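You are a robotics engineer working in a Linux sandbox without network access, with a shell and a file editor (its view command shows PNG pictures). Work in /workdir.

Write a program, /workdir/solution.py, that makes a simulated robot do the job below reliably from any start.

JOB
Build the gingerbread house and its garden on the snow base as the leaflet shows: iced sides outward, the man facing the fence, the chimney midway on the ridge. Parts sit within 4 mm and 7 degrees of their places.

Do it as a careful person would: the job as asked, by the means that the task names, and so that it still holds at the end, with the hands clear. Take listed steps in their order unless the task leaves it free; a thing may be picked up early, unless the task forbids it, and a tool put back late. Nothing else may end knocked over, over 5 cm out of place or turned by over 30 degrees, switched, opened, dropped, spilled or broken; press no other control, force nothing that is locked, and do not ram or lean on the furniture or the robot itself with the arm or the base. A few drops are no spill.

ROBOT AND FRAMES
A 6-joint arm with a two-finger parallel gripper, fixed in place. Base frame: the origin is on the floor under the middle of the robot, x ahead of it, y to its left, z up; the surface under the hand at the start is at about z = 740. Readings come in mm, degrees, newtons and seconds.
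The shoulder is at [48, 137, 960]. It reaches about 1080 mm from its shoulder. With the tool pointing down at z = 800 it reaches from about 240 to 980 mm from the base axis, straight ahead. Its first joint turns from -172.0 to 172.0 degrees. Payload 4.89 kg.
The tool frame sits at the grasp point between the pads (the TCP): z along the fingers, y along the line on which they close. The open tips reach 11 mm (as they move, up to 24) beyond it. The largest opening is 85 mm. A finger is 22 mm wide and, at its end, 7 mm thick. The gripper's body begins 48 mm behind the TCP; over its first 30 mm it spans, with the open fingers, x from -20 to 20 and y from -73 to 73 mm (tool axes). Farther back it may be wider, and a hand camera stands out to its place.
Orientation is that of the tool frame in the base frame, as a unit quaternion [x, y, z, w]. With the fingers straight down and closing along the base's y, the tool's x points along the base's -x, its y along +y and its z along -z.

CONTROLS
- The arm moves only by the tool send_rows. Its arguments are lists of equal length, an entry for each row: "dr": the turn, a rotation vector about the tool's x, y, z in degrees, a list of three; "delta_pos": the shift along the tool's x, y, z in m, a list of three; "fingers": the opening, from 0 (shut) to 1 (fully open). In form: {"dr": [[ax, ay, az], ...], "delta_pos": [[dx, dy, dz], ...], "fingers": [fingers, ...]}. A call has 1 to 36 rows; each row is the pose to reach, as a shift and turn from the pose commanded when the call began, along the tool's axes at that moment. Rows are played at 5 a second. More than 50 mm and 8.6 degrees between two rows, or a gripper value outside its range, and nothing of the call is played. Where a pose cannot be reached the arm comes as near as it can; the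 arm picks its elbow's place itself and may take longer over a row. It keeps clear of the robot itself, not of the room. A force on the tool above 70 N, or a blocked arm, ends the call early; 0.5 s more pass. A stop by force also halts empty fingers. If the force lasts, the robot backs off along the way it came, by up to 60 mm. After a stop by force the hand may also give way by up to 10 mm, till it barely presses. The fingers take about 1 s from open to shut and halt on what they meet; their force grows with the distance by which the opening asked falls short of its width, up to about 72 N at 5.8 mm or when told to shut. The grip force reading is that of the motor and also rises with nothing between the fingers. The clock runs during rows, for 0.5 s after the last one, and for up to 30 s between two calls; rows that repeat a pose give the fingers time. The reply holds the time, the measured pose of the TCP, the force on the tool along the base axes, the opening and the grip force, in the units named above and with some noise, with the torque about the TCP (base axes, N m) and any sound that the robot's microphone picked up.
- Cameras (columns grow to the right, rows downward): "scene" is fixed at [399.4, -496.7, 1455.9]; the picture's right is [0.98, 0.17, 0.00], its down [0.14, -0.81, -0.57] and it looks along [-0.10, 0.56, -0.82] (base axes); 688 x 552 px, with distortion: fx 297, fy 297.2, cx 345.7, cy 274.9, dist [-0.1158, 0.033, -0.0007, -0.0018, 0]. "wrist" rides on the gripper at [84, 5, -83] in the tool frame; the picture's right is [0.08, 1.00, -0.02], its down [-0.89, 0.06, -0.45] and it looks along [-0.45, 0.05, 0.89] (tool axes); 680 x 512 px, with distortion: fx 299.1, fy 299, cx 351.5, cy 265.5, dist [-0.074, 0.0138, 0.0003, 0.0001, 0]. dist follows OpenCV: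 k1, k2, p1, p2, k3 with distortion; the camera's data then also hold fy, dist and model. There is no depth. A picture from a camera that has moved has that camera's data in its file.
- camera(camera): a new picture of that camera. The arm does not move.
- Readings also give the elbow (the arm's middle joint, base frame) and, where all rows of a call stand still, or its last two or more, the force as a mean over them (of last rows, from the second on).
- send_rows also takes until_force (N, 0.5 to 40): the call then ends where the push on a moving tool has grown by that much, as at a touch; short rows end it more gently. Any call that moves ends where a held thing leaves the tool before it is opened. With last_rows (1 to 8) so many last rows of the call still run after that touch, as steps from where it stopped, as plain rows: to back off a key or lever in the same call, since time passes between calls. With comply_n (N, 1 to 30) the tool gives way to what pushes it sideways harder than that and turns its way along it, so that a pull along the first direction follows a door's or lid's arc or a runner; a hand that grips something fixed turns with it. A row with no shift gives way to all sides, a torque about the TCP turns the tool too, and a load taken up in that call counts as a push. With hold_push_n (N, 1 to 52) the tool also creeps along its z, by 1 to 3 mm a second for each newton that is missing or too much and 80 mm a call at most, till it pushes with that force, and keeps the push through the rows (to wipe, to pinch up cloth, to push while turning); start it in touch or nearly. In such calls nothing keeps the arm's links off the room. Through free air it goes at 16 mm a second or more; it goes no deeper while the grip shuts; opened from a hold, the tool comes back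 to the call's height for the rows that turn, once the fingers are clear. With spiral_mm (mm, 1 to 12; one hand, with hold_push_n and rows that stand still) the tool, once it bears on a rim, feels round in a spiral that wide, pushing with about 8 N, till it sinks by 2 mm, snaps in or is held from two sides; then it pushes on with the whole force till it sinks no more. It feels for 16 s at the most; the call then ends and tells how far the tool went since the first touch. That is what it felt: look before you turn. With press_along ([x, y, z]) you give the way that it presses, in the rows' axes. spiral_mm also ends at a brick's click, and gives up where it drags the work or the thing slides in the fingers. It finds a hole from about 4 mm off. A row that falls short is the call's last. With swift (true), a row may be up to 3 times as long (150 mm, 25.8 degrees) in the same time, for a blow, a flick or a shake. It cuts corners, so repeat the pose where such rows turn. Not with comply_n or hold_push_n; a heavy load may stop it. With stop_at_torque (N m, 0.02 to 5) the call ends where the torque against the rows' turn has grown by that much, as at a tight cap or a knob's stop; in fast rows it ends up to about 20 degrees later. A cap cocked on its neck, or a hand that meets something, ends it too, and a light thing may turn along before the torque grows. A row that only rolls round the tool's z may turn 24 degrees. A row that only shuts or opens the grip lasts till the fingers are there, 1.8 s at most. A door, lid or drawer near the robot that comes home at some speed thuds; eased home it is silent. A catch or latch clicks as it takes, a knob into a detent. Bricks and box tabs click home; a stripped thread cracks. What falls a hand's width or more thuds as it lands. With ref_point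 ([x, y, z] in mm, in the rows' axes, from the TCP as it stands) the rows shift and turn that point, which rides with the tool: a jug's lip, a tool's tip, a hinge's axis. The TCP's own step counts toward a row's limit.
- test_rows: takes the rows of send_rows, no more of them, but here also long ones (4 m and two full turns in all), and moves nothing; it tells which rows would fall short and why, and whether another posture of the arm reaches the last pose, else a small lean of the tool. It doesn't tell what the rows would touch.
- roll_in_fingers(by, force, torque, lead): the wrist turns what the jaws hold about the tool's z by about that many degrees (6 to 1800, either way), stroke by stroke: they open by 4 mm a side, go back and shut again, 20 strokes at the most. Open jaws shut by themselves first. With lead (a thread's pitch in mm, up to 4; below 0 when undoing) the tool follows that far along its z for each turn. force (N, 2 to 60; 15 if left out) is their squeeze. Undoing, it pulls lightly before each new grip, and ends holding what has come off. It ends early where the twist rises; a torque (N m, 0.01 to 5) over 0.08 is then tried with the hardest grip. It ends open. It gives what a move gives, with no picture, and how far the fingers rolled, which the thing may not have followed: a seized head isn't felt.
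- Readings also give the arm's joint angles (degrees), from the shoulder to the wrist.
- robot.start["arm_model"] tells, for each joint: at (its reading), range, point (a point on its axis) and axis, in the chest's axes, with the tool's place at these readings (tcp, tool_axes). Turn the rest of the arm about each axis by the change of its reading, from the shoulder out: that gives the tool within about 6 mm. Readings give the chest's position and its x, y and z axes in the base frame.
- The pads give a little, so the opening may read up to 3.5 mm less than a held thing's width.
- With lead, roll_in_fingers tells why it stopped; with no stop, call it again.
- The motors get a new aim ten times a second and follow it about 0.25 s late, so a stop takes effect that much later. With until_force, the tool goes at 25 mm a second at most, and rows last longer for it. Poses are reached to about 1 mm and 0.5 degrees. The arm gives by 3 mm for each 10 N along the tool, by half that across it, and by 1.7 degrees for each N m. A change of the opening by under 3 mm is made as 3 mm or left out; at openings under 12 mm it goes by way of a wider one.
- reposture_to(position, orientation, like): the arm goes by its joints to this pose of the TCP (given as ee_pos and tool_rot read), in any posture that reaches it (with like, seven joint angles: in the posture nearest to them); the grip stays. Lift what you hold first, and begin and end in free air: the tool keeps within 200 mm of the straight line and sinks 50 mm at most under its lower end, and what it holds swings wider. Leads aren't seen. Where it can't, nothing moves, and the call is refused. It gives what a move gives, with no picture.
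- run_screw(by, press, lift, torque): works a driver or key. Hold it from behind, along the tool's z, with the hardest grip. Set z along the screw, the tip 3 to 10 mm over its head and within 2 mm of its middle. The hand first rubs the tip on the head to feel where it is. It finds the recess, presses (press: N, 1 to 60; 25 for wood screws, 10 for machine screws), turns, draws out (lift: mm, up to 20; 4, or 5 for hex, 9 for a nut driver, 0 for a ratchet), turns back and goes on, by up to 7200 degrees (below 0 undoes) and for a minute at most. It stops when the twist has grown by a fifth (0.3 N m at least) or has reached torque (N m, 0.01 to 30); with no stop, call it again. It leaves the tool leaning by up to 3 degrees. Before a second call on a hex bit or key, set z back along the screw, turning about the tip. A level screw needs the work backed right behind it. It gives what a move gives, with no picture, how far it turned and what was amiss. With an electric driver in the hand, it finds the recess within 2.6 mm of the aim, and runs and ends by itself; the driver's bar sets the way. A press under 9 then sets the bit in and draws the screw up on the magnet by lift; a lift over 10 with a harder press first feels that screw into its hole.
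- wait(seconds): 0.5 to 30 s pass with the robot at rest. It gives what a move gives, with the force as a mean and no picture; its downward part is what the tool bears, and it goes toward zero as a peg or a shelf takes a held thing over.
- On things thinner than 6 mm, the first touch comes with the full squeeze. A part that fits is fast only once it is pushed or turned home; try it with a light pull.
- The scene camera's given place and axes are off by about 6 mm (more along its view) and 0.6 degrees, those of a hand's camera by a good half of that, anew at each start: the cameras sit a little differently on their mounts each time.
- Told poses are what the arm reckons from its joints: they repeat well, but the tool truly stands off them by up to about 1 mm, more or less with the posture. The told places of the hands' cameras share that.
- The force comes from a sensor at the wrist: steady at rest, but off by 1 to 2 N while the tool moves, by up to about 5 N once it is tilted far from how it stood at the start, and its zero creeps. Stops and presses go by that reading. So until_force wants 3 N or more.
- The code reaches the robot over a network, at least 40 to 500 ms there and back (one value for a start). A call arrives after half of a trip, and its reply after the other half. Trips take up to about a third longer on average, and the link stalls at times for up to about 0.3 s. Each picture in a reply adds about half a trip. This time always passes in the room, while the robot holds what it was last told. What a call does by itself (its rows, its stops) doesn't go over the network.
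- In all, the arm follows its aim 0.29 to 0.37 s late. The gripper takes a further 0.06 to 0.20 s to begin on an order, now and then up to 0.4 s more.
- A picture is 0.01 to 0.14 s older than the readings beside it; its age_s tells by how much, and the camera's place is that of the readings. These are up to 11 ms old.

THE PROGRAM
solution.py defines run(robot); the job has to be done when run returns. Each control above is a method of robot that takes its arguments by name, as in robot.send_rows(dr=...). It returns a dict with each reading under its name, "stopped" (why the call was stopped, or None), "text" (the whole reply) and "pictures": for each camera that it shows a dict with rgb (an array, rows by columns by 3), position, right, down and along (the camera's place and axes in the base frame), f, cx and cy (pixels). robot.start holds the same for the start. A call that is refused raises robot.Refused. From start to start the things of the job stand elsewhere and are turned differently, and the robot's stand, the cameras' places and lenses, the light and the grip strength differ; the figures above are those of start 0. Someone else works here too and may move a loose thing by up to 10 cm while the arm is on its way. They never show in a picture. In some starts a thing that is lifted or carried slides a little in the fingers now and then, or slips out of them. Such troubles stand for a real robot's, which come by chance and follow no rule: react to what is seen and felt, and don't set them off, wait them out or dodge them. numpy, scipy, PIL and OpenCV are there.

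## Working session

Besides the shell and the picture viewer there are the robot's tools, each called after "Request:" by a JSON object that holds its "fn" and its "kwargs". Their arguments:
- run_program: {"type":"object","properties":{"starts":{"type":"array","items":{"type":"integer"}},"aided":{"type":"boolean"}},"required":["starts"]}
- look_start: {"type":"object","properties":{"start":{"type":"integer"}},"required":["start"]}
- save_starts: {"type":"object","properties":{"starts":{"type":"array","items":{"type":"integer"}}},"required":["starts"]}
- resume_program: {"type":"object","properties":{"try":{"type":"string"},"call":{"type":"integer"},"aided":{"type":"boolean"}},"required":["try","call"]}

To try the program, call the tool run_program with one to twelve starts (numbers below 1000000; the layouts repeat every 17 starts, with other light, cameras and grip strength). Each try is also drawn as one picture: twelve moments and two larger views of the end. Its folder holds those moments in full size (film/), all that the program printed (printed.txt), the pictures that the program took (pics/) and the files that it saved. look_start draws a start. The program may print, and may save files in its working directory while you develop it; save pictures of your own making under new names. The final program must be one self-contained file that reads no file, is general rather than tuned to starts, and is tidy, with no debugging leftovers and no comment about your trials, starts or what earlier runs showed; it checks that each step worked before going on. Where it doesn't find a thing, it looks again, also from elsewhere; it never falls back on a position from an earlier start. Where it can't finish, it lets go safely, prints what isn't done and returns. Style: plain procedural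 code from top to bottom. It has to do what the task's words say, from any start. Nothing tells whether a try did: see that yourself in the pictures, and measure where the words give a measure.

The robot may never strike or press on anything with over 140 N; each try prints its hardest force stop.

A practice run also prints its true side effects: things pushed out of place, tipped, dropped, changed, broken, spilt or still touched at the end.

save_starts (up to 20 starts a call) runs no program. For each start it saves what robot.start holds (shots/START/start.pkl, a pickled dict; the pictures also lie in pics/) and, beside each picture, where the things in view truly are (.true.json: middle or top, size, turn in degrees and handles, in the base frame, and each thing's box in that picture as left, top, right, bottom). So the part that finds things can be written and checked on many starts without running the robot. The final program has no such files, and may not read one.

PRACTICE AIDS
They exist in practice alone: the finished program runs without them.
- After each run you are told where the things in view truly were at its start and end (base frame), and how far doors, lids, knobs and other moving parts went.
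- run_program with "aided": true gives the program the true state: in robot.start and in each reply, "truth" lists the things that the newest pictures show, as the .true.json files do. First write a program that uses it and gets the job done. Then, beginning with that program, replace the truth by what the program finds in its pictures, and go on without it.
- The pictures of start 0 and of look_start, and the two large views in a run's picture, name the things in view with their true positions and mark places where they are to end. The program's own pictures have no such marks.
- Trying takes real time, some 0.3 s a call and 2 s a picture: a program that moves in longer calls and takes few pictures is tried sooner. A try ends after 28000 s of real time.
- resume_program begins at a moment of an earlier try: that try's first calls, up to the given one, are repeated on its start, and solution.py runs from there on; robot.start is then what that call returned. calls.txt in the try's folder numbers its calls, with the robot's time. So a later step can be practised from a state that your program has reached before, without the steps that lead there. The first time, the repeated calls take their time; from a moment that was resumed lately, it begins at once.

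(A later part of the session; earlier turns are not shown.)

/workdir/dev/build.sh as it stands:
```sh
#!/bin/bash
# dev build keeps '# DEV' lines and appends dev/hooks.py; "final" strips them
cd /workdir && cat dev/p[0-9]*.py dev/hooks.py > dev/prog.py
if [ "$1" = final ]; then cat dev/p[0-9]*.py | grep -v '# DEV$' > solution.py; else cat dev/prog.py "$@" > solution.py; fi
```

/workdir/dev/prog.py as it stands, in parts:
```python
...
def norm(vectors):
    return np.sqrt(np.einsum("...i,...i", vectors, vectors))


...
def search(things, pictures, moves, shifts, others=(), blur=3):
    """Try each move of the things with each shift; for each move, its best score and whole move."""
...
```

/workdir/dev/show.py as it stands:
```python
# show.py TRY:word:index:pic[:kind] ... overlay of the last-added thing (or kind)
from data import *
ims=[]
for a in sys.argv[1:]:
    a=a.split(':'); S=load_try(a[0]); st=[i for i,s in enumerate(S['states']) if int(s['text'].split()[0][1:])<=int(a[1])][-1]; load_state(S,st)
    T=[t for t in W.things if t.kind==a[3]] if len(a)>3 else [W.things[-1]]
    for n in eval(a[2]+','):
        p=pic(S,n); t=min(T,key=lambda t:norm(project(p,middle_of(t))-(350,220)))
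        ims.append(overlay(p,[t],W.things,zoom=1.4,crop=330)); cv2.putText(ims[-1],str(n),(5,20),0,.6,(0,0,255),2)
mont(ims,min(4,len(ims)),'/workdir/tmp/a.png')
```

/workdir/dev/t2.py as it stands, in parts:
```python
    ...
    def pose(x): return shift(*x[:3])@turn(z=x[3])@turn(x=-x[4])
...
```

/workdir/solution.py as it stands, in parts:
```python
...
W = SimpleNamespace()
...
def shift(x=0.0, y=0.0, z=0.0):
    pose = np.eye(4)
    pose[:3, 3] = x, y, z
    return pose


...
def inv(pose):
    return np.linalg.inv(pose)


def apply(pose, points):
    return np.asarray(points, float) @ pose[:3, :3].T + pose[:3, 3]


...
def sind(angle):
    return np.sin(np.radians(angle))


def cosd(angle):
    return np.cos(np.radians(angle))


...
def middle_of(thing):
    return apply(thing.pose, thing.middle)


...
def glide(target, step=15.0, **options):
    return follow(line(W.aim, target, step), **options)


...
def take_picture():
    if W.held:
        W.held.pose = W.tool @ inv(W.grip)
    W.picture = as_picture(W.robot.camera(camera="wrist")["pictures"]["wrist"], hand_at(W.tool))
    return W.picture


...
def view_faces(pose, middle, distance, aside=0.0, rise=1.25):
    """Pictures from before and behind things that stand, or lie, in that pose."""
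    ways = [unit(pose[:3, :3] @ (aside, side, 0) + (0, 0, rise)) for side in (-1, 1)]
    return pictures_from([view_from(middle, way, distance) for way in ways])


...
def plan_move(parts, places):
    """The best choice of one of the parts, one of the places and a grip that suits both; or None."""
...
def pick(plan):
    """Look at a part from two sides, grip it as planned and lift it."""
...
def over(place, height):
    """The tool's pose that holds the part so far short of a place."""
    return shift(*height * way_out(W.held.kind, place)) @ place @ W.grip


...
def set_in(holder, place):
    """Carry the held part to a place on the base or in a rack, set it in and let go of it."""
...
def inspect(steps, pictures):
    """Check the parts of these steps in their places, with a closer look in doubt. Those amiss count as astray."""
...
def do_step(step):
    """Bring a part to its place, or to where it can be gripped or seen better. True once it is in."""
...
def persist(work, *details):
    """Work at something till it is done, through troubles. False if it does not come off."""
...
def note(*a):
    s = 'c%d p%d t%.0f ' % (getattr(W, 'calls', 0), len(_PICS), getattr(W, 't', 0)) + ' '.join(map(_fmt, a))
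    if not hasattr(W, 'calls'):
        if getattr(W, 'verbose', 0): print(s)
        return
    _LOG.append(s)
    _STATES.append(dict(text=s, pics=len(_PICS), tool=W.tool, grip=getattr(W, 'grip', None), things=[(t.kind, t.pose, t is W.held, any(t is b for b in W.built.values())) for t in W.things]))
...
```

```bash
cd /workdir
cat > dev/x19.py <<'E'

_R = np.random.default_rng(5); _slot_in, _let_go = slot_in, let_go
def slot_in(place, depth):
    e = _R.uniform(-1, 1, 2) * (1.8, 1.4); d = _R.uniform(4, 10) * (_R.uniform() < 0.2)
    note("INJ", e, d); W.grip = inv(place) @ over(place, -d)
    return _slot_in(place @ shift(*e), depth)
def let_go():
    if W.held.kind == 'pop':
        a = _R.uniform(0, 360); glide(shift(3 * cosd(a), 3 * sind(a)) @ W.aim, 1)
    _let_go()
def redo(step):
    if step not in W.built: return do_step(step)
    kind, on_base = W.steps[step]; part = W.built.pop(step)
    plan = plan_move([part], [W.base.pose @ on_base]); as_held = inv(W.base.pose) @ plan.end
    note("==", kind, plan.cost, apply(plan.grip, [0, 0, 24.5]) / W.scale)
    pick(plan); set_in(W.base, W.base.pose @ as_held); W.built[step] = part
    inspect([step], [take_picture()] + view_faces(part.pose, middle_of(part), 220, 0.3)); return step in W.built
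def build():
    global _R; _R = np.random.default_rng(int(abs(W.base.pose[0, 3]) * 100))
    for step, n in ((0, 2), (1, 4), (7, 3), (14, 1), (15, 1), (17, 5), (16, 5)):
        for _ in range(n):
            if W.calls > 1400 or not persist(redo, step): break
E
dev/build.sh dev/x19.py && python -c "import ast;ast.parse(open('solution.py').read())"
```

```text
(no output)
```

Request:
{"fn": "run_program", "kwargs": {"starts": [243,242,221,246,238,220], "aided": true}}

```text
start 243: the program ran to its end; ended at 2799 s after 1417 calls; force stops 0; side effects: none; picture: runs/036_start243/film.png
truly, at the start (base frame, mm): snow base middle [686.0, 308.0, 751.0], turned -93.0 degrees; window gable middle [746.0, 599.0, 808.0], turned -83.0 degrees; door gable middle [786.0, 603.0, 808.0], turned -83.0 degrees; side wall middle [706.0, 594.0, 782.0], turned 97.0 degrees; roof panel middle [658.0, 741.0, 753.0], turned 174.0 degrees; lower tree half middle [782.0, 88.0, 783.0], turned 86.0 degrees; upper tree half middle [775.0, -6.0, 782.0], turned -94.0 degrees; biscuit fence middle [702.0, 95.0, 769.0], turned 86.0 degrees; cake pop middle [741.0, -126.0, 749.0], turned -120.0 degrees; side wall middle [667.0, 589.0, 782.0], turned 97.0 degrees; roof panel middle [463.0, 72.0, 753.0], turned -15.0 degrees; lower tree half middle [742.0, 91.0, 783.0], turned 85.0 degrees; upper tree half middle [735.0, -3.0, 782.0], turned -94.0 degrees; biscuit fence middle [662.0, 98.0, 769.0], turned 86.0 degrees; cake pop middle [810.0, 24.0, 757.0], turned 63.0 degrees; gingerbread man middle [695.0, 0.0, 784.0], turned 86.0 degrees
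truly, at the end (base frame, mm): snow base middle [685.0, 311.0, 751.0], turned -93.0 degrees; window gable middle [793.0, 305.0, 810.0], turned 87.0 degrees; door gable middle [786.0, 603.0, 808.0], turned -83.0 degrees; side wall middle [706.0, 594.0, 782.0], turned 97.0 degrees; roof panel middle [658.0, 741.0, 753.0], turned 174.0 degrees; lower tree half middle [741.0, 422.0, 785.0], turned 87.0 degrees; upper tree half middle [774.0, -6.0, 782.0], turned -94.0 degrees; biscuit fence middle [502.0, 381.0, 745.0], turned -87.0 degrees; cake pop middle [637.0, 363.0, 782.0], turned -180.0 degrees; side wall middle [738.0, 363.0, 784.0], turned 177.0 degrees; roof panel middle [463.0, 72.0, 753.0], turned -15.0 degrees; lower tree half middle [742.0, 92.0, 783.0], turned 85.0 degrees; upper tree half middle [735.0, -3.0, 782.0], turned -94.0 degrees; biscuit fence middle [581.0, 378.0, 771.0], turned 87.0 degrees; cake pop middle [636.0, 420.0, 782.0], turned -9.0 degrees; gingerbread man middle [624.0, 222.0, 786.0], turned -93.0 degrees
Trying again, as the fence is not where it was.
Not in place: side wall, door gable, roof, roof, chimney, lower tree, upper tree, upper tree, purple gumdrop, yellow gumdrop, red gumdrop, fence
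real 3117 cpu 230 troubles 3

start 242: the program ran to its end; ended at 2783 s after 1448 calls; force stops 0; side effects: none; picture: runs/036_start242/film.png
truly, at the start (base frame, mm): snow base middle [720.0, 235.0, 745.0], turned -86.0 degrees; window gable middle [848.0, 526.0, 802.0], turned 79.0 degrees; door gable middle [887.0, 519.0, 802.0], turned 79.0 degrees; side wall middle [809.0, 534.0, 777.0], turned 79.0 degrees; roof panel middle [646.0, 499.0, 748.0], turned -108.0 degrees; lower tree half middle [890.0, 19.0, 778.0], turned 91.0 degrees; upper tree half middle [890.0, -75.0, 777.0], turned -89.0 degrees; biscuit fence middle [810.0, 18.0, 763.0], turned 91.0 degrees; cake pop middle [516.0, 14.0, 744.0], turned -176.0 degrees; side wall middle [770.0, 542.0, 777.0], turned 79.0 degrees; roof panel middle [671.0, -44.0, 748.0], turned -70.0 degrees; lower tree half middle [850.0, 18.0, 778.0], turned 91.0 degrees; upper tree half middle [851.0, -76.0, 777.0], turned -89.0 degrees; biscuit fence middle [771.0, 18.0, 763.0], turned 91.0 degrees; cake pop middle [870.0, -147.0, 751.0], turned 18.0 degrees; gingerbread man middle [811.0, -76.0, 779.0], turned 91.0 degrees
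truly, at the end (base frame, mm): snow base middle [719.0, 239.0, 745.0], turned -87.0 degrees; window gable middle [826.0, 245.0, 804.0], turned 93.0 degrees; door gable middle [887.0, 519.0, 802.0], turned 79.0 degrees; side wall middle [809.0, 534.0, 777.0], turned 79.0 degrees; roof panel middle [646.0, 499.0, 748.0], turned -108.0 degrees; lower tree half middle [763.0, 354.0, 780.0], turned 93.0 degrees; upper tree half middle [891.0, -75.0, 777.0], turned -89.0 degrees; biscuit fence middle [810.0, 18.0, 763.0], turned 91.0 degrees; cake pop middle [667.0, 285.0, 777.0], turned -179.0 degrees; side wall middle [766.0, 295.0, 779.0], turned -177.0 degrees; roof panel middle [671.0, -44.0, 748.0], turned -70.0 degrees; lower tree half middle [850.0, 18.0, 778.0], turned 91.0 degrees; upper tree half middle [851.0, -76.0, 777.0], turned -89.0 degrees; biscuit fence middle [610.0, 295.0, 765.0], turned 93.0 degrees; cake pop middle [657.0, 343.0, 777.0], turned 3.0 degrees; gingerbread man middle [670.0, 145.0, 781.0], turned -87.0 degrees
Not in place: side wall, door gable, roof, roof, chimney, lower tree, upper tree, upper tree, purple gumdrop, yellow gumdrop, red gumdrop, fence
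real 3085 cpu 117 troubles 2

start 221: the program ran to its end; ended at 2402 s after 1412 calls; force stops 0; side effects: none; picture: runs/036_start221/film.png
truly, at the start (base frame, mm): snow base middle [649.0, 362.0, 749.0], turned -162.0 degrees; window gable middle [747.0, 691.0, 799.0], turned 96.0 degrees; door gable middle [782.0, 694.0, 799.0], turned 96.0 degrees; side wall middle [712.0, 687.0, 776.0], turned 96.0 degrees; roof panel middle [487.0, 642.0, 751.0], turned -72.0 degrees; lower tree half middle [826.0, 166.0, 777.0], turned 93.0 degrees; upper tree half middle [831.0, 83.0, 776.0], turned -87.0 degrees; biscuit fence middle [756.0, 162.0, 764.0], turned 93.0 degrees; cake pop middle [760.0, -21.0, 748.0], turned -115.0 degrees; side wall middle [677.0, 684.0, 776.0], turned 96.0 degrees; roof panel middle [609.0, 110.0, 751.0], turned -73.0 degrees; lower tree half middle [791.0, 164.0, 777.0], turned 93.0 degrees; upper tree half middle [796.0, 81.0, 776.0], turned -87.0 degrees; biscuit fence middle [720.0, 160.0, 764.0], turned 93.0 degrees; cake pop middle [559.0, -102.0, 748.0], turned -122.0 degrees; gingerbread man middle [760.0, 79.0, 778.0], turned 93.0 degrees
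truly, at the end (base frame, mm): snow base middle [649.0, 362.0, 749.0], turned -162.0 degrees; window gable middle [678.0, 272.0, 801.0], turned 18.0 degrees; door gable middle [782.0, 695.0, 799.0], turned 96.0 degrees; side wall middle [712.0, 687.0, 776.0], turned 96.0 degrees; roof panel middle [487.0, 642.0, 751.0], turned -72.0 degrees; lower tree half middle [826.0, 166.0, 777.0], turned 93.0 degrees; upper tree half middle [831.0, 83.0, 776.0], turned -87.0 degrees; biscuit fence middle [671.0, 469.0, 766.0], turned 18.0 degrees; cake pop middle [676.0, 418.0, 776.0], turned 4.0 degrees; side wall middle [708.0, 335.0, 778.0], turned 108.0 degrees; roof panel middle [609.0, 110.0, 751.0], turned -73.0 degrees; lower tree half middle [757.0, 351.0, 779.0], turned -161.0 degrees; upper tree half middle [795.0, 81.0, 776.0], turned -87.0 degrees; biscuit fence middle [720.0, 160.0, 764.0], turned 93.0 degrees; cake pop middle [723.0, 437.0, 777.0], turned 19.0 degrees; gingerbread man middle [760.0, 79.0, 778.0], turned 93.0 degrees
Not in place: side wall, door gable, roof, roof, chimney, lower tree, upper tree, upper tree, purple gumdrop, yellow gumdrop, red gumdrop, man, fence
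real 2696 cpu 113 troubles 2

start 246: the program ran to its end; ended at 2315 s after 1019 calls; force stops 0; side effects: none; picture: runs/036_start246/film.png
truly, at the start (base frame, mm): snow base middle [773.0, -389.0, 749.0], turned -133.0 degrees; window gable middle [974.0, -254.0, 805.0], turned -135.0 degrees; door gable middle [1002.0, -282.0, 805.0], turned -135.0 degrees; side wall middle [946.0, -226.0, 780.0], turned 45.0 degrees; roof panel middle [665.0, -136.0, 751.0], turned 122.0 degrees; lower tree half middle [702.0, -653.0, 781.0], turned 40.0 degrees; upper tree half middle [631.0, -713.0, 780.0], turned -140.0 degrees; biscuit fence middle [651.0, -593.0, 767.0], turned 40.0 degrees; cake pop middle [536.0, -323.0, 748.0], turned 169.0 degrees; side wall middle [918.0, -199.0, 780.0], turned 45.0 degrees; roof panel middle [509.0, -522.0, 751.0], turned -120.0 degrees; lower tree half middle [677.0, -623.0, 781.0], turned -140.0 degrees; upper tree half middle [605.0, -683.0, 780.0], turned -140.0 degrees; biscuit fence middle [626.0, -563.0, 767.0], turned 40.0 degrees; cake pop middle [403.0, -545.0, 748.0], turned -78.0 degrees; gingerbread man middle [580.0, -653.0, 782.0], turned 40.0 degrees
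truly, at the end (base frame, mm): snow base middle [772.0, -387.0, 749.0], turned -132.0 degrees; window gable middle [850.0, -459.0, 807.0], turned 48.0 degrees; door gable middle [1002.0, -282.0, 805.0], turned -135.0 degrees; side wall middle [946.0, -226.0, 780.0], turned 45.0 degrees; roof panel middle [665.0, -136.0, 751.0], turned 122.0 degrees; lower tree half middle [702.0, -653.0, 781.0], turned 40.0 degrees; upper tree half middle [631.0, -713.0, 780.0], turned -140.0 degrees; biscuit fence middle [734.0, -272.0, 769.0], turned 48.0 degrees; cake pop middle [767.0, -319.0, 780.0], turned -46.0 degrees; side wall middle [844.0, -381.0, 782.0], turned 138.0 degrees; roof panel middle [509.0, -522.0, 751.0], turned -120.0 degrees; lower tree half middle [883.0, -338.0, 783.0], turned -132.0 degrees; upper tree half middle [605.0, -683.0, 780.0], turned -140.0 degrees; biscuit fence middle [626.0, -563.0, 767.0], turned 40.0 degrees; cake pop middle [802.0, -275.0, 780.0], turned -44.0 degrees; gingerbread man middle [671.0, -419.0, 784.0], turned -132.0 degrees
Trying again, as the fence is not where it was.
Not in place: side wall, door gable, roof, roof, chimney, lower tree, upper tree, upper tree, purple gumdrop, yellow gumdrop, red gumdrop, fence
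real 2506 cpu 113 troubles 2

start 238: the program ran to its end; ended at 2111 s after 1019 calls; force stops 0; side effects: none; picture: runs/036_start238/film.png
truly, at the start (base frame, mm): snow base middle [649.0, 362.0, 749.0], turned -162.0 degrees; window gable middle [747.0, 691.0, 799.0], turned 96.0 degrees; door gable middle [782.0, 694.0, 799.0], turned 96.0 degrees; side wall middle [712.0, 687.0, 776.0], turned 96.0 degrees; roof panel middle [487.0, 642.0, 751.0], turned -72.0 degrees; lower tree half middle [826.0, 166.0, 777.0], turned 93.0 degrees; upper tree half middle [831.0, 83.0, 776.0], turned -87.0 degrees; biscuit fence middle [756.0, 162.0, 764.0], turned 93.0 degrees; cake pop middle [759.0, -20.0, 748.0], turned -115.0 degrees; side wall middle [677.0, 684.0, 776.0], turned 96.0 degrees; roof panel middle [609.0, 110.0, 751.0], turned -73.0 degrees; lower tree half middle [791.0, 164.0, 777.0], turned 93.0 degrees; upper tree half middle [796.0, 81.0, 776.0], turned -87.0 degrees; biscuit fence middle [720.0, 160.0, 764.0], turned 93.0 degrees; cake pop middle [556.0, -100.0, 748.0], turned -122.0 degrees; gingerbread man middle [760.0, 79.0, 778.0], turned 93.0 degrees
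truly, at the end (base frame, mm): snow base middle [646.0, 362.0, 749.0], turned -161.0 degrees; window gable middle [677.0, 272.0, 801.0], turned 19.0 degrees; door gable middle [782.0, 694.0, 799.0], turned 96.0 degrees; side wall middle [712.0, 687.0, 776.0], turned 96.0 degrees; roof panel middle [487.0, 642.0, 751.0], turned -72.0 degrees; lower tree half middle [826.0, 166.0, 777.0], turned 93.0 degrees; upper tree half middle [831.0, 83.0, 776.0], turned -87.0 degrees; biscuit fence middle [755.0, 162.0, 764.0], turned 93.0 degrees; cake pop middle [672.0, 418.0, 776.0], turned 5.0 degrees; side wall middle [706.0, 335.0, 778.0], turned 109.0 degrees; roof panel middle [609.0, 110.0, 751.0], turned -73.0 degrees; lower tree half middle [755.0, 353.0, 779.0], turned -161.0 degrees; upper tree half middle [796.0, 81.0, 776.0], turned -87.0 degrees; biscuit fence middle [666.0, 468.0, 766.0], turned -161.0 degrees; cake pop middle [718.0, 438.0, 776.0], turned -156.0 degrees; gingerbread man middle [553.0, 381.0, 780.0], turned -161.0 degrees
Not in place: side wall, door gable, roof, roof, chimney, lower tree, upper tree, upper tree, purple gumdrop, yellow gumdrop, red gumdrop, fence
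real 2351 cpu 94 troubles 0

start 220: the program ran to its end; ended at 1933 s after 1151 calls; force stops 0; side effects: none; picture: runs/036_start220/film.png
truly, at the start (base frame, mm): snow base middle [757.0, -156.0, 754.0], turned -92.0 degrees; window gable middle [793.0, 97.0, 809.0], turned 93.0 degrees; door gable middle [832.0, 100.0, 809.0], turned 93.0 degrees; side wall middle [754.0, 95.0, 784.0], turned 93.0 degrees; roof panel middle [620.0, 195.0, 756.0], turned -96.0 degrees; lower tree half middle [842.0, -371.0, 785.0], turned 89.0 degrees; upper tree half middle [840.0, -463.0, 784.0], turned -91.0 degrees; biscuit fence middle [764.0, -369.0, 771.0], turned 89.0 degrees; cake pop middle [393.0, -338.0, 752.0], turned -31.0 degrees; side wall middle [715.0, 93.0, 784.0], turned 93.0 degrees; roof panel middle [603.0, -389.0, 756.0], turned -171.0 degrees; lower tree half middle [803.0, -370.0, 785.0], turned 89.0 degrees; upper tree half middle [801.0, -463.0, 784.0], turned -91.0 degrees; biscuit fence middle [725.0, -368.0, 771.0], turned 89.0 degrees; cake pop middle [942.0, -382.0, 752.0], turned -79.0 degrees; gingerbread man middle [762.0, -462.0, 787.0], turned 89.0 degrees
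truly, at the end (base frame, mm): snow base middle [748.0, -144.0, 754.0], turned -92.0 degrees; window gable middle [854.0, -148.0, 811.0], turned 88.0 degrees; door gable middle [832.0, 100.0, 809.0], turned 93.0 degrees; side wall middle [754.0, 95.0, 784.0], turned 93.0 degrees; roof panel middle [620.0, 195.0, 756.0], turned -96.0 degrees; lower tree half middle [802.0, -35.0, 788.0], turned 87.0 degrees; upper tree half middle [839.0, -461.0, 784.0], turned -92.0 degrees; biscuit fence middle [763.0, -366.0, 771.0], turned 88.0 degrees; cake pop middle [701.0, -94.0, 784.0], turned 171.0 degrees; side wall middle [800.0, -93.0, 787.0], turned 178.0 degrees; roof panel middle [603.0, -389.0, 756.0], turned -171.0 degrees; lower tree half middle [802.0, -367.0, 785.0], turned 88.0 degrees; upper tree half middle [800.0, -460.0, 784.0], turned -92.0 degrees; biscuit fence middle [645.0, -80.0, 773.0], turned 88.0 degrees; cake pop middle [697.0, -39.0, 785.0], turned -1.0 degrees; gingerbread man middle [690.0, -232.0, 789.0], turned -92.0 degrees
Trying again, as the fence did not go into its place.
Not in place: side wall, door gable, roof, roof, chimney, lower tree, upper tree, upper tree, purple gumdrop, yellow gumdrop, red gumdrop, fence
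real 2234 cpu 103 troubles 1
```

```bash
cd /workdir/dev && cat > t46.py <<'E'
# per slot_in: injected error, each try (slide, forces, left), verdict
import glob,sys,re,numpy as np,collections
N=collections.Counter(); F=[]
for f in sorted(glob.glob(f'/workdir/runs/{sys.argv[1]}*/log.txt')):
    cur=None
    for l in open(f):
        w=l.split()
        if len(w)<5: continue
        v=np.array(l.split('[')[1].split(']')[0].split(),float) if '[' in l and w[3]!='REPLY' else None
        if w[3]=='==': cur=dict(h=f.split('/')[3][9:]+' '+w[0],kind=re.search(r'== (\D+) ',l).group(1),s='',n=0,F=[])
        if not cur: continue
        if w[3]=='in': cur['s']+=' q'+w[6][:-1]
        if w[3]=='INJ': cur['s']+=' e(%.1f %.1f %.0f)'%(*v,float(w[-1]))
        if w[3]=='SLID': cur['s']+=' |S%.0f'%float(w[4]); cur['n']+=1; cur['F']=[]
        if w[3]=='way': cur['s']+=' w%g'%float(w[-1]) if cur['n']==1 else ''
        if w[3] in('dipped','at','levelled'): cur['s']+=' %.1f'%v[2]; cur['F'].append(v[2]); cur['lv']=1
        if w[3]=='left': cur['left']=v[2]
        if w[3]=='placed' and cur['n']:
            T=re.search(r'T\[(.*)\]/(\S+)',l); bad=bool(T and (np.linalg.norm(np.array(T.group(1).split(),float))>4.5 or abs(float(T.group(2)))>6))
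            N[cur['kind'].split()[-1],'bad' if bad else min(cur['n'],3)]+=1
            if not bad: F.append(cur['F']+[cur['left']])
            if bad or cur['n']>int(sys.argv[2]): print(cur['h'],cur['kind'],cur['s'][:170],'L%.1f'%cur['left'],'BAD '+T.group(0) if bad else '')
            cur=None
print(sorted(N.items(),key=str)); print(np.percentile(F,[0,10,50,90,97,100],axis=0).round(1).T)
E
python t46.py 036 1; grep -h "lean\|UPRIGHT" ../runs/036*/log.txt | cut -d' ' -f4- | awk '/UPR/{printf " UP ";next}{printf "%s%s,%s %s; ", "",$3,$4,substr($NF,index($NF,"/"))}'; grep -c closing ../runs/036*/log.txt | cut -d: -f2 | xargs
```

```text
220 c127 window gable  q6.7 e(-1.5 1.4 9) |S9 w-1 |S0 |S0 0.3 0.4 0.2 L-1.5 
220 c178 side wall  q6.8 e(0.9 -1.3 0) |S-0 w1 |S-0 0.1 0.5 0.4 L-1.4 
220 c300 side wall  q4.8 e(0.5 -0.5 0) |S-0 w1 3.3 3.6 3.2 |S2 3.2 2.5 0.3 L-1.2 
220 c557 fence  q4.3 e(-1.1 -0.7 0) |S-0 w-1 |S0 0.6 0.1 0.3 L-1.3 
220 c759 fence  q5.5 e(-0.9 -0.3 0) |S-2 w-1 |S-0 0.5 0.0 0.4 L-1.7 
220 c806 fence  q5.3 e(-0.1 -1.1 7) |S8 w-1 |S-0 |S0 |S0 0.6 0.4 0.4 L-1.3 
220 c866 fence  q5.5 e(0.7 -1.1 0) |S0 w-1 |S0 0.5 0.8 0.1 L-1.2 
220 c1100 man  q4.8 e(-1.2 0.9 0) |S2 w1 |S2 |S2 3.8 0.3 -0.1 L0.3 
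221 c111 window gable  q3.4 e(-1.3 -1.3 0) |S1 w-1 |S3 0.6 1.1 0.6 L1.6 BAD T[-2.8 0.3 4.5]/7
221 c202 window gable  q3.5 e(-1.2 -0.4 0) |S0 w-1 3.0 6.1 7.9 |S-1 0.2 0.5 0.0 L-1.2 
221 c259 side wall  q2.6 e(-1.7 0.6 0) |S0 w0 0.0 0.0 3.8 |S-0 0.9 1.0 7.7 |S-1 0.1 0.1 4.1 |S-1 0.5 0.4 5.7 |S-1 0.5 0.5 1.2 q2.9 e(-1.5 0.6 0) |S-1 0.2 0.2 3.2 |S-1 -0.0 -0.0 6.0 |S-1 -0. L-1.0 
221 c631 lower tree  q2.7 e(0.4 1.4 10) |S10 w1 3.8 3.2 3.6 |S-2 3.0 2.4 4.0 |S-2 0.1 -0.3 4.2 |S-0 1.8 0.4 4.9 |S-2 1.5 0.6 4.1 q2.0 e(-0.3 0.7 0) |S1 -0.0 -0.1 4.1 |S1 |S1 3.1 0.9 3.2 |S0  L-1.8 BAD T[8.7 0.5 4.8]/29
221 c860 lower tree  q2.5 e(-0.9 -0.9 0) |S1 w1 |S1 0.1 0.2 -0.6 L-0.1 
221 c1172 fence  q3.5 e(1.5 1.0 0) |S1 w-1 |S2 |S2 0.1 1.8 3.2 |S-0 3.2 3.8 7.0 |S-2 2.9 0.1 0.3 L-2.9 
221 c1256 fence  q3.4 e(0.5 0.6 7) |S8 w-1 |S-0 |S0 2.4 0.6 1.9 L-1.7 
221 c1352 fence  q4.0 e(1.4 1.0 0) |S1 w-1 |S2 |S2 0.8 0.2 1.5 L-1.9 
238 c68 window gable  q7.0 e(1.6 -0.3 0) |S-0 w-1 2.5 4.2 -0.1 |S-1 0.3 0.5 0.1 L-2.1 
238 c738 fence  q5.1 e(-0.1 -0.3 5) |S6 w-1 |S-1 0.4 1.0 0.0 L-2.8 
238 c817 man  q6.8 e(-1.0 1.0 0) |S2 w-1 |S2 |S2 2.9 0.4 0.1 L-0.6 
238 c901 man  q4.8 e(0.7 -0.6 0) |S1 w-1 |S1 2.5 -0.2 -0.2 L-0.9 
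238 c943 man  q7.4 e(1.8 -1.2 0) |S2 w-1 |S2 |S-0 |S-0 |S-0 q7.7 e(0.6 -1.0 4) |S3 0.2 0.4 0.1 L-1.4 
242 c356 side wall  q2.7 e(1.8 -0.6 0) |S0 w1 2.4 2.1 3.1 |S-2 0.3 0.7 0.7 L-2.8 
242 c461 lower tree  q3.7 e(0.6 -1.3 5) |S7 w-1 |S-0 0.7 1.0 0.5 L-1.6 
242 c705 fence  q2.1 e(-0.5 0.8 8) |S7 w-1 0.3 0.5 0.2 L-2.2 BAD T[-1.8 1.3 4.7]/9
242 c806 fence  q17.2 e(1.3 -0.8 5) |S5 w-1 |S-0 |S-0 |S-0 0.6 2.2 0.4 L-1.8 
242 c862 fence  q19.3 e(0.8 -0.3 0) |S1 w-1 |S1 0.2 0.8 0.5 L-0.3 
242 c976 fence  q1.8 e(1.4 1.3 0) |S0 w-1 0.3 0.2 0.3 L-1.6 BAD T[-1.9 1.0 4.7]/9
242 c1079 fence  q19.2 e(1.1 -1.0 0) |S2 w-1 |S2 -0.0 0.4 0.6 L0.4 
242 c1309 man  q2.0 e(-0.4 -1.2 0) |S2 w-1 |S-0 0.4 0.7 0.8 L-1.8 
243 c68 window gable  q3.0 e(0.5 0.5 0) |S-0 w-1 3.9 5.0 4.7 |S-2 3.6 4.3 4.7 |S-2 0.5 0.5 0.4 L-1.6 
243 c641 fence  q4.2 e(-0.5 1.0 0) |S1 w-1 |S-0 2.6 3.5 3.3 |S-1 1.7 0.4 4.5 |S-2 2.8 1.1 4.3 |S-2 2.0 0.4 4.4 q4.3 e(-0.0 -0.3 0) |S-2 1.9 2.2 4.4 |S-2 0.7 2.1 2.6 L-0.1 BAD T[2.7 0.2 4.3]/8
243 c1011 fence  q3.5 e(-0.8 -0.9 0) |S1 w1 |S3 0.1 1.9 0.4 L-2.0 
243 c1056 fence  q4.0 e(1.8 -1.3 0) |S1 w1 3.3 4.1 1.6 L0.8 BAD T[-2.4 0.7 4.3]/9
243 c1136 fence  q2.8 e(-0.3 0.7 0) |S7 w-1 2.3 1.6 3.4 |S-1 1.1 -0.2 0.9 L-2.6 
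243 c1205 man  q3.4 e(0.3 -1.1 0) |S1 w1 |S0 0.8 0.9 0.1 L-1.3 
246 c269 side wall  q4.5 e(0.1 -0.1 0) |S-0 w1 0.6 1.0 0.2 |S-1 0.3 1.0 0.1 L-2.6 
246 c542 fence  q4.0 e(0.9 0.8 0) |S1 w-1 |S-0 2.0 3.1 4.4 |S-2 0.6 0.5 0.3 L-0.7 BAD T[2.8 -0.1 3.6]/7
246 c715 fence  q2.5 e(0.3 -1.2 0) |S1 w1 |S1 0.8 1.3 0.1 L-1.7 
[(('fence', 'bad'), 5), (('fence', 1), 15), (('fence', 2), 9), (('fence', 3), 5), (('gable', 'bad'), 1), (('gable', 1), 8), (('gable', 2), 2), (('gable', 3), 2), (('man', 1), 18), (('man', 2), 3), (('man', 3), 3), (('tree', 'bad'), 1), (('tree', 1), 16), (('tree', 2), 2), (('wall', 1), 19), (('wall', 2), 4), (('wall', 3), 1)]
[[-0.6  0.1  0.4  2.7  3.2  3.8]
 [-1.1  0.1  0.6  1.3  2.1  3.8]
 [-0.6 -0.1  0.2  1.1  1.9  3. ]
 [-3.1 -2.3 -1.3 -0.3  0.3  0.4]]
[-0.8,-1.6] /2; [-1.6,-0.7] /3; [-2.1,-4.5] /6;  UP [-4.8,2.2] /7;  UP [-1.0,-1.1] /2; [-3.8,-0.4] /4;  UP [3.5,0.9] /4;  UP [1.9,0.7] /2; [5.0,-2.9] /6;  UP [4.8,-3.0] /6;  UP [4.3,-1.3] /5;  UP [-2.1,2.6] /5;  UP [1.8,-3.6] /5;  UP [-2.1,0.3] /2; [0.7,3.5] /4;  UP [1.1,1.3] /2; [3.9,3.1] /6;  UP [-2.7,2.9] /6;  UP [-2.7,-2.0] /4;  UP [2.2,-4.7] /5;  UP [0.4,-2.1] /2; [0.3,4.2] /5;  UP [0.2,-1.6] /2; [1.6,-4.1] /4;  UP [-1.1,-0.5] /1; [2.1,-3.6] /4;  UP [-0.0,-0.4] /0; 54 139 41 220 119 46
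```

```bash
cd /workdir
grep -v closing runs/036_start243/log.txt | awk '{c=substr($1,2)+0} c>=1056&&c<=1150' | cut -c1-150 | cut -d' ' -f1,2,4- | grep -v "at end\|dipped\|rack"; grep -B4 "not where" runs/036_start246/log.txt | cut -c1-120
```

```text
c1056 p188 check base 0.66 [0.1 0.1 -0.1 0.0 0.0 -0.1]
c1056 p188 placed fence 0.57 0.98 0.25 T[0.1 1.0 0.1]/-0 (0.57 0.47 0.51)
c1056 p188 == fence 3.18 [0.0 0.0 17.5]
c1062 p190 check fence 0.23 [0.2 -0.3 -0.1 0.0 0.0 -0.0]
c1062 p190 before T[-0.0 1.2 0.2]/-0
c1074 p190 gripped 7.40 7.30 3.90 [0.2 -0.4 -0.6 0.2 -0.0 0.0]
c1078 p191 in hand 7.30 4.00 T[0.0 0.4 0.2]/-0
c1078 p191 check base 0.57 [0.1 -0.0 -0.3 -0.0 -0.0 0.1]
c1079 p191 INJ [1.8 -1.3] 0.00
c1081 p191 left [-0.0 0.3 0.4 0.0 0.0 -0.1] [0.6 0.0 0.6]
c1081 p191 SLID 1.44
c1082 p191 way (4.11 3.81 3.11 4.11 3.81 3.11) 1
c1090 p191 levelled [-2.4 2.1 1.6]
c1092 p191 left [1.4 0.2 0.8 -0.2 -0.2 0.1] [1.3 -0.1 0.8]
c1100 p194 check base 0.64 [0.9 -0.5 0.1 -0.0 -0.0 0.2]
c1100 p194 placed fence 0.52 5.09 9.30 T[-2.4 0.7 4.3]/9 (0.51 0.52 0.52)
c1108 p198 check base 0.68 [-0.5 -0.3 0.4 -0.1 -0.1 -0.0]
c1108 p198 placed fence 0.57 4.23 8.59 T[-1.8 0.9 3.9]/9 (0.57 0.48 0.28)
c1108 p198 TROUBLE not seen home
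c1128 p208 SEEK fence [580.0 378.1 751.7 -7.5 -6.0 -93.1] [580.7 380.1 747.6 -0.1 0.3 -93.5]
c1128 p208 check base 0.72 [0.3 -0.0 0.1 0.3 0.1 -0.0]
c1128 p208 fits (0.57 0.27 0.42 0.68 0.39 -0.27 -0.32)
c1136 p212 check fence 0.72 [-0.3 -0.2 0.3 -1.2 0.1 0.6]
c1136 p212 FOUND fence 0.68 [438.2 517.4 744.8 -40.1 101.4 -101.1] T[0.0 -0.1 -0.5]/0
c1136 p212 == fence 12.09 [0.0 0.2 16.6] [-18.8 41.5 61.7] [38.4 -25.5 28.6] 67.63
c1140 p214 check fence 0.62 [0.1 0.7 -0.2 -0.5 -0.2 -0.5] (0.62)
c1140 p214 before T[0.0 -1.0 -0.3]/-0
c796 p152 t1778 check base 0.63 [-0.3 -0.3 0.4 0.0 -0.0 -0.1]
c796 p152 t1778 placed fence 0.51 1.28 1.08 T[-0.7 0.1 -0.3]/-0 (0.51 0.42 0.43)
c796 p152 t1778 == fence 2.86 [0.0 0.0 22.2]
c801 p154 t1790 check fence 0.15 [-0.3 0.4 0.1 0.0 0.0 0.2]
c801 p154 t1790 TROUBLE the fence is not where it was
```

```bash
cd /workdir && grep -v closing runs/036_start243/log.txt | awk '{c=substr($1,2)+0} c>=641&&c<=1210' | grep "==\|TROUBLE\|FOUND\|fits\|REPLY\|placed\|gripped\|in hand\|regrip" | cut -d' ' -f1,2,4- | cut -c1-130 | awk 'NR<=6||NR>=18'; cd dev; OMP_NUM_THREADS=1 python show.py "036_start243:1136:210,212" "036_start243:1205:215,216:fence"
```

```text
c641 p106 == fence 3.04 [0.0 0.0 17.5] [-0.3 -0.2 91.1] [0.0 0.0 116.4] 7.40
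c650 p108 gripped 7.40 7.30 5.00 [0.2 -0.3 -0.5 -0.1 0.3 0.1]
c654 p109 in hand 7.30 4.20 T[-1.0 -0.2 0.5]/-0
c717 p110 in hand 7.30 4.30 T[0.8 -0.4 3.5]/-0
c752 p113 placed fence 0.55 5.14 8.30 T[2.7 0.2 4.3]/8 (0.41 0.55 0.36)
c761 p117 placed fence 0.56 4.71 8.10 T[2.8 0.1 3.7]/8 (0.56 0.47 0.47)
c871 p153 == PARK fence None 9.44 7.40 [0.7 -0.7 -0.0] [3.4 58.8 100.2] [-50.7 14.9 -104.7]
c880 p155 gripped 7.40 7.60 23.50 [-0.0 1.0 -0.2 -0.0 -0.0 -0.6]
c885 p156 in hand 7.30 23.10 T[0.2 -0.9 -8.7]/1
c910 p166 fits (0.56 -0.00 -0.01 0.25 0.67 0.66 0.60 0.37)
c918 p170 FOUND fence 0.67 [389.9 537.1 743.8 -42.2 98.8 -99.4] T[0.2 -0.9 0.3]/1
c918 p170 == fence 12.78 [0.0 0.2 16.6] [-17.6 41.3 63.1] [38.0 -25.7 29.1] 67.63
c944 p172 gripped 67.63 67.20 2.50 [0.1 -0.2 -0.3 -0.3 0.1 -0.0]
c948 p173 in hand 67.20 2.30 T[0.2 0.9 -1.8]/2
c948 p173 regrip 0.78 [1.2 0.0 1.5 -0.2 1.2 -0.3] T[0.1 1.0 0.3]/0
c970 p176 placed fence 0.63 1.90 3.29 T[-0.4 -1.0 -0.3]/-0 (0.63 0.53 0.53)
c970 p176 == fence 3.18 [0.0 0.0 17.5]
c985 p178 gripped 7.40 7.30 4.10 [-0.4 -0.2 -0.4 -0.1 0.3 0.0]
c989 p179 in hand 7.30 3.30 T[-0.7 -0.1 -0.7]/-0
c1011 p182 placed fence 0.58 1.11 1.76 T[0.3 0.9 -0.2]/-0 (0.58 0.50 0.49)
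c1011 p182 == fence 3.18 [0.0 0.0 17.5]
c1023 p184 gripped 7.40 7.30 3.60 [0.2 -0.3 -0.8 -0.0 0.2 -0.0]
c1027 p185 in hand 7.30 3.50 T[0.2 -0.2 -0.4]/-0
c1056 p188 placed fence 0.57 0.98 0.25 T[0.1 1.0 0.1]/-0 (0.57 0.47 0.51)
c1056 p188 == fence 3.18 [0.0 0.0 17.5]
c1074 p190 gripped 7.40 7.30 3.90 [0.2 -0.4 -0.6 0.2 -0.0 0.0]
c1078 p191 in hand 7.30 4.00 T[0.0 0.4 0.2]/-0
c1100 p194 placed fence 0.52 5.09 9.30 T[-2.4 0.7 4.3]/9 (0.51 0.52 0.52)
c1108 p198 placed fence 0.57 4.23 8.59 T[-1.8 0.9 3.9]/9 (0.57 0.48 0.28)
c1108 p198 TROUBLE not seen home
c1128 p208 fits (0.57 0.27 0.42 0.68 0.39 -0.27 -0.32)
c1136 p212 FOUND fence 0.68 [438.2 517.4 744.8 -40.1 101.4 -101.1] T[0.0 -0.1 -0.5]/0
c1136 p212 == fence 12.09 [0.0 0.2 16.6] [-18.8 41.5 61.7] [38.4 -25.5 28.6] 67.63
c1166 p214 gripped 67.63 67.20 2.80 [0.2 0.1 -0.8 0.1 0.0 -0.2]
c1170 p215 in hand 67.20 2.80 T[0.1 1.3 1.9]/1
c1170 p215 regrip 0.76 [-0.7 0.2 -0.8 -0.8 -0.8 -0.3] T[-0.3 1.3 0.7]/-0
c1205 p218 placed fence 0.64 1.66 2.50 T[-1.2 -1.0 -0.0]/-0 (0.64 0.54 0.53)
c1205 p218 == man 1.56 [0.0 0.0 37.2] [-0.3 0.1 -97.8] [0.0 0.1 101.9] 7.40
```

View /workdir/tmp/a.png

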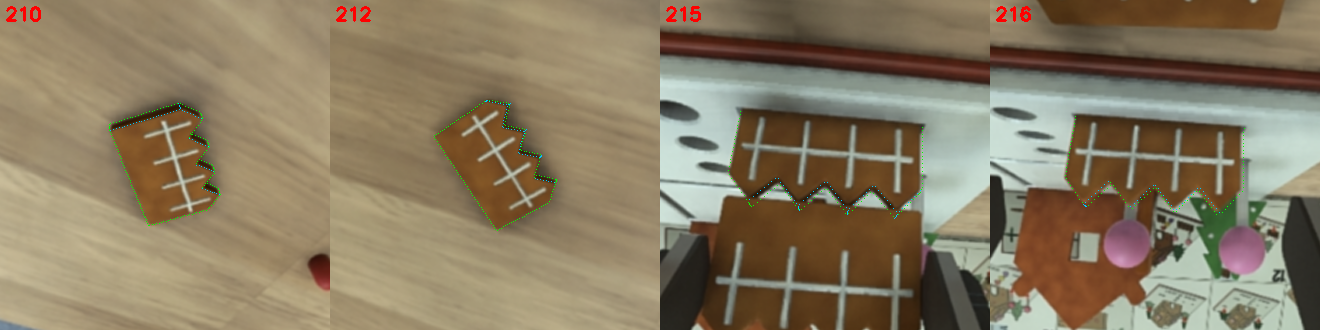

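```bash
cd /workdir && grep -v closing runs/036_start243/log.txt | awk '{c=substr($1,2)+0} c>=761&&c<=890' | grep "==\|TROUBLE\|FOUND\|fits\|REPLY\|placed\|gripped\|in hand\|regrip\|SLID" | cut -d' ' -f1,2,4- | cut -c1-130; grep -v closing runs/036_start243/log.txt | awk '{c=substr($1,2)+0} c>=948&&c<=970' | cut -d' ' -f1,4- | cut -c1-100
```

```text
c761 p117 placed fence 0.56 4.71 8.10 T[2.8 0.1 3.7]/8 (0.56 0.47 0.47)
c761 p117 TROUBLE not seen home
c781 p127 fits (0.45 0.03 -0.00 -0.00 0.00 0.13 0.41 -0.28 0.39 -0.39 -0.43)
c789 p131 FOUND fence 0.45 [753.3 566.6 754.8 -60.7 -73.1 73.3] T[-165.7 -19.2 170.3]/-79
c789 p131 == fence 4.23 [0.0 0.0 36.1] [-0.3 0.1 -89.2] [0.1 0.0 -62.3] 7.40
c810 p133 gripped 7.40 7.30 3.20 [-0.0 0.2 -0.8 0.3 -0.1 -0.1]
c814 p134 in hand 7.30 2.80 T[0.9 0.2 3.7]/-0
c817 p134 SLID 30.96
c836 p137 placed fence 0.40 1.20 2.05 T[0.7 1.0 0.5]/-0 (0.40 0.38 0.39)
c836 p137 == fence 3.18 [0.0 0.0 17.5]
c842 p139 TROUBLE the fence is not where it was
c863 p149 fits (0.05 -0.00 -0.00 0.00 0.00 0.12 0.22 0.34 -0.29 0.37 -0.61)
c871 p153 FOUND fence 0.37 [583.5 380.4 785.3 -128.0 -122.0 7.1] T[-0.1 0.8 -8.9]/-175
c871 p153 == PARK fence None 9.44 7.40 [0.7 -0.7 -0.0] [3.4 58.8 100.2] [-50.7 14.9 -104.7]
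c880 p155 gripped 7.40 7.60 23.50 [-0.0 1.0 -0.2 -0.0 -0.0 -0.6]
c885 p156 in hand 7.30 23.10 T[0.2 -0.9 -8.7]/1
c948 in hand 67.20 2.30 T[0.2 0.9 -1.8]/2
c948 regrip 0.78 [1.2 0.0 1.5 -0.2 1.2 -0.3] T[0.1 1.0 0.3]/0
c948 check base 0.70 [1.0 1.2 0.2 -0.0 -0.0 0.1]
c949 INJ [1.3 0.0] 8.94
c951 left [0.3 -0.7 8.3 -0.1 -0.2 -0.2] [0.4 0.9 0.4]
c951 SLID 9.26
c952 way (4.11 3.81 3.11 4.11 3.81 3.11) -1
c956 dipped [0.6 -0.7 1.0]
c958 at end [2.5 -0.3 1.0]
c960 levelled [1.1 -0.3 0.8]
c962 left [-0.4 -0.3 -2.3 -0.3 0.2 -0.0] [0.4 0.7 3.4]
c970 check base 0.70 [-0.8 -1.0 0.3 0.0 0.0 -0.1]
c970 placed fence 0.63 1.90 3.29 T[-0.4 -1.0 -0.3]/-0 (0.63 0.53 0.53)
c970 == fence 3.18 [0.0 0.0 17.5]
```

```bash
cd /workdir/dev && cat > t47.py <<'E'
# edge pinches: ladder and outcome
import glob,sys,re
for f in sorted(sum((glob.glob(f'/workdir/runs/{a}*/log.txt') for a in sys.argv[1:]),[])):
    cur=None
    for l in list(open(f))+['c p t == end 0 0']:
        w=l.split()
        if len(w)<5: continue
        if w[3]=='==':
            if cur: print(cur['h'],len(cur['c']),' '.join(cur['c'][-5:]),cur['s'][:110])
            k=re.search(r'== (\D+) ',l).group(1); cur=None
            try: wd=float(l.split('[')[0].split()[-1] if 'PARK' in l else w[-1])
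            except ValueError: continue
            if wd>10 and re.search('tree|gable|wall|man|fence',k): cur=dict(h='%s %s %s %.0f'%(f.split('/')[3][:3]+f.split('/')[3][8:],w[1],k,wd),c=[],s='')
        if not cur: continue
        if w[3]=='closing': cur['c'].append('%.1f/%.1f/%.1f'%(float(w[4]),wd-float(w[5]),float(w[6])))
        if w[3]=='in': cur['s']+=' hand'+w[6]+l[l.index('T'):].strip()
        if w[3]=='TROUBLE': cur['s']+=' !'+' '.join(w[5:9])
        if w[3]=='placed': cur['s']+=' placed'+l[l.index('T'):].split('(')[0].strip()
E
python t47.py 030 032 035 036
```

```text
030t230 p258 fence 60 12 0.8/-0.1/0.0 1.0/0.2/1.2 1.2/0.2/1.8 1.4/0.2/1.5 1.6/0.2/2.6  hand1.90T[0.0 0.3 -4.2]/-0 placedT[-0.3 -0.8 -1.2]/-0
030t232 p62 PARK window gable None 46 17 1.8/0.7/2.2 2.0/0.7/2.3 2.2/0.7/2.5 2.4/0.7/1.8 2.6/0.7/3.2  hand2.70T[-0.3 -0.3 -0.3]/-0
032t236 p189 PARK side wall None 74 0   !side wall lies otherwise
032t236 p193 PARK side wall None 74 3 -0.6/-1.2/0.8 -0.4/-0.8/1.2 -0.2/-0.8/3.0  !side wall slipped out !side wall is lost !side wall is lost !side wall is lost !side wall is lost !side wall
035t241 p63 PARK side wall wall rack 67 13 0.8/0.2/0.0 1.0/0.6/1.7 1.2/0.2/0.4 1.4/0.6/1.3 1.6/0.9/2.5  hand1.50T[-0.3 -1.1 -0.5]/-0
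035t241 p174 PARK lower tree figure rack 43 30 3.9/4.1/0.0 4.1/4.1/0.2 4.3/4.1/0.0 4.4/4.1/0.2 4.6/4.1/0.0  !fingers did not get
035t241 p176 PARK lower tree None 43 21 2.3/1.4/1.2 2.5/1.8/1.2 2.6/0.8/0.0 2.8/1.8/1.8 3.0/1.8/2.5  !arm was stopped on
035t242 p69 door gable 44 9 0.1/-0.1/1.3 0.3/-0.5/0.1 0.5/-0.1/1.8 0.7/-0.1/2.1 0.8/-0.1/2.4  hand2.60T[0.9 8.7 -3.9]/18 placedT[0.7 5.6 12.1]/10
035t243 p129 PARK side wall None 74 12 0.7/0.3/0.6 0.8/0.3/0.0 1.0/0.8/1.4 1.2/0.3/1.0 1.4/0.8/2.7  hand2.10T[0.6 0.9 -0.0]/0
035t243 p252 PARK upper tree None 48 7 -0.2/-0.9/0.1 -0.1/-0.4/1.9 0.1/-0.9/1.0 0.3/-0.4/2.1 0.5/-0.4/3.3  hand3.30T[0.5 -0.7 2.1]/-1
035t243 p255 upper tree 48 30 3.9/3.8/0.3 4.1/3.8/0.2 4.3/3.8/0.0 4.4/3.8/0.1 4.6/3.8/0.1  !fingers did not get
035t243 p257 upper tree 34 2 -0.6/-1.8/2.5 -0.4/-1.8/3.4  hand3.70T[1.2 0.1 1.5]/1 placedT[0.3 0.8 -0.1]/-0
035t245 p67 PARK side wall None 70 16 1.4/1.1/1.6 1.6/0.4/1.6 1.7/1.1/1.8 1.9/1.5/2.2 2.1/2.5/4.2  hand3.40T[0.3 0.8 0.1]/0
036t243 p170 fence 68 10 0.3/0.4/1.0 0.5/0.1/0.1 0.7/0.1/0.1 0.8/0.1/0.1 1.0/0.4/2.5  hand2.30T[0.2 0.9 -1.8]/2 placedT[-0.4 -1.0 -0.3]/-0
036t243 p212 fence 68 12 0.7/0.1/0.1 0.8/0.1/0.0 1.0/0.4/1.6 1.2/0.4/0.8 1.4/0.4/2.8  hand2.80T[0.1 1.3 1.9]/1 placedT[-1.2 -1.0 -0.0]/-0
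```

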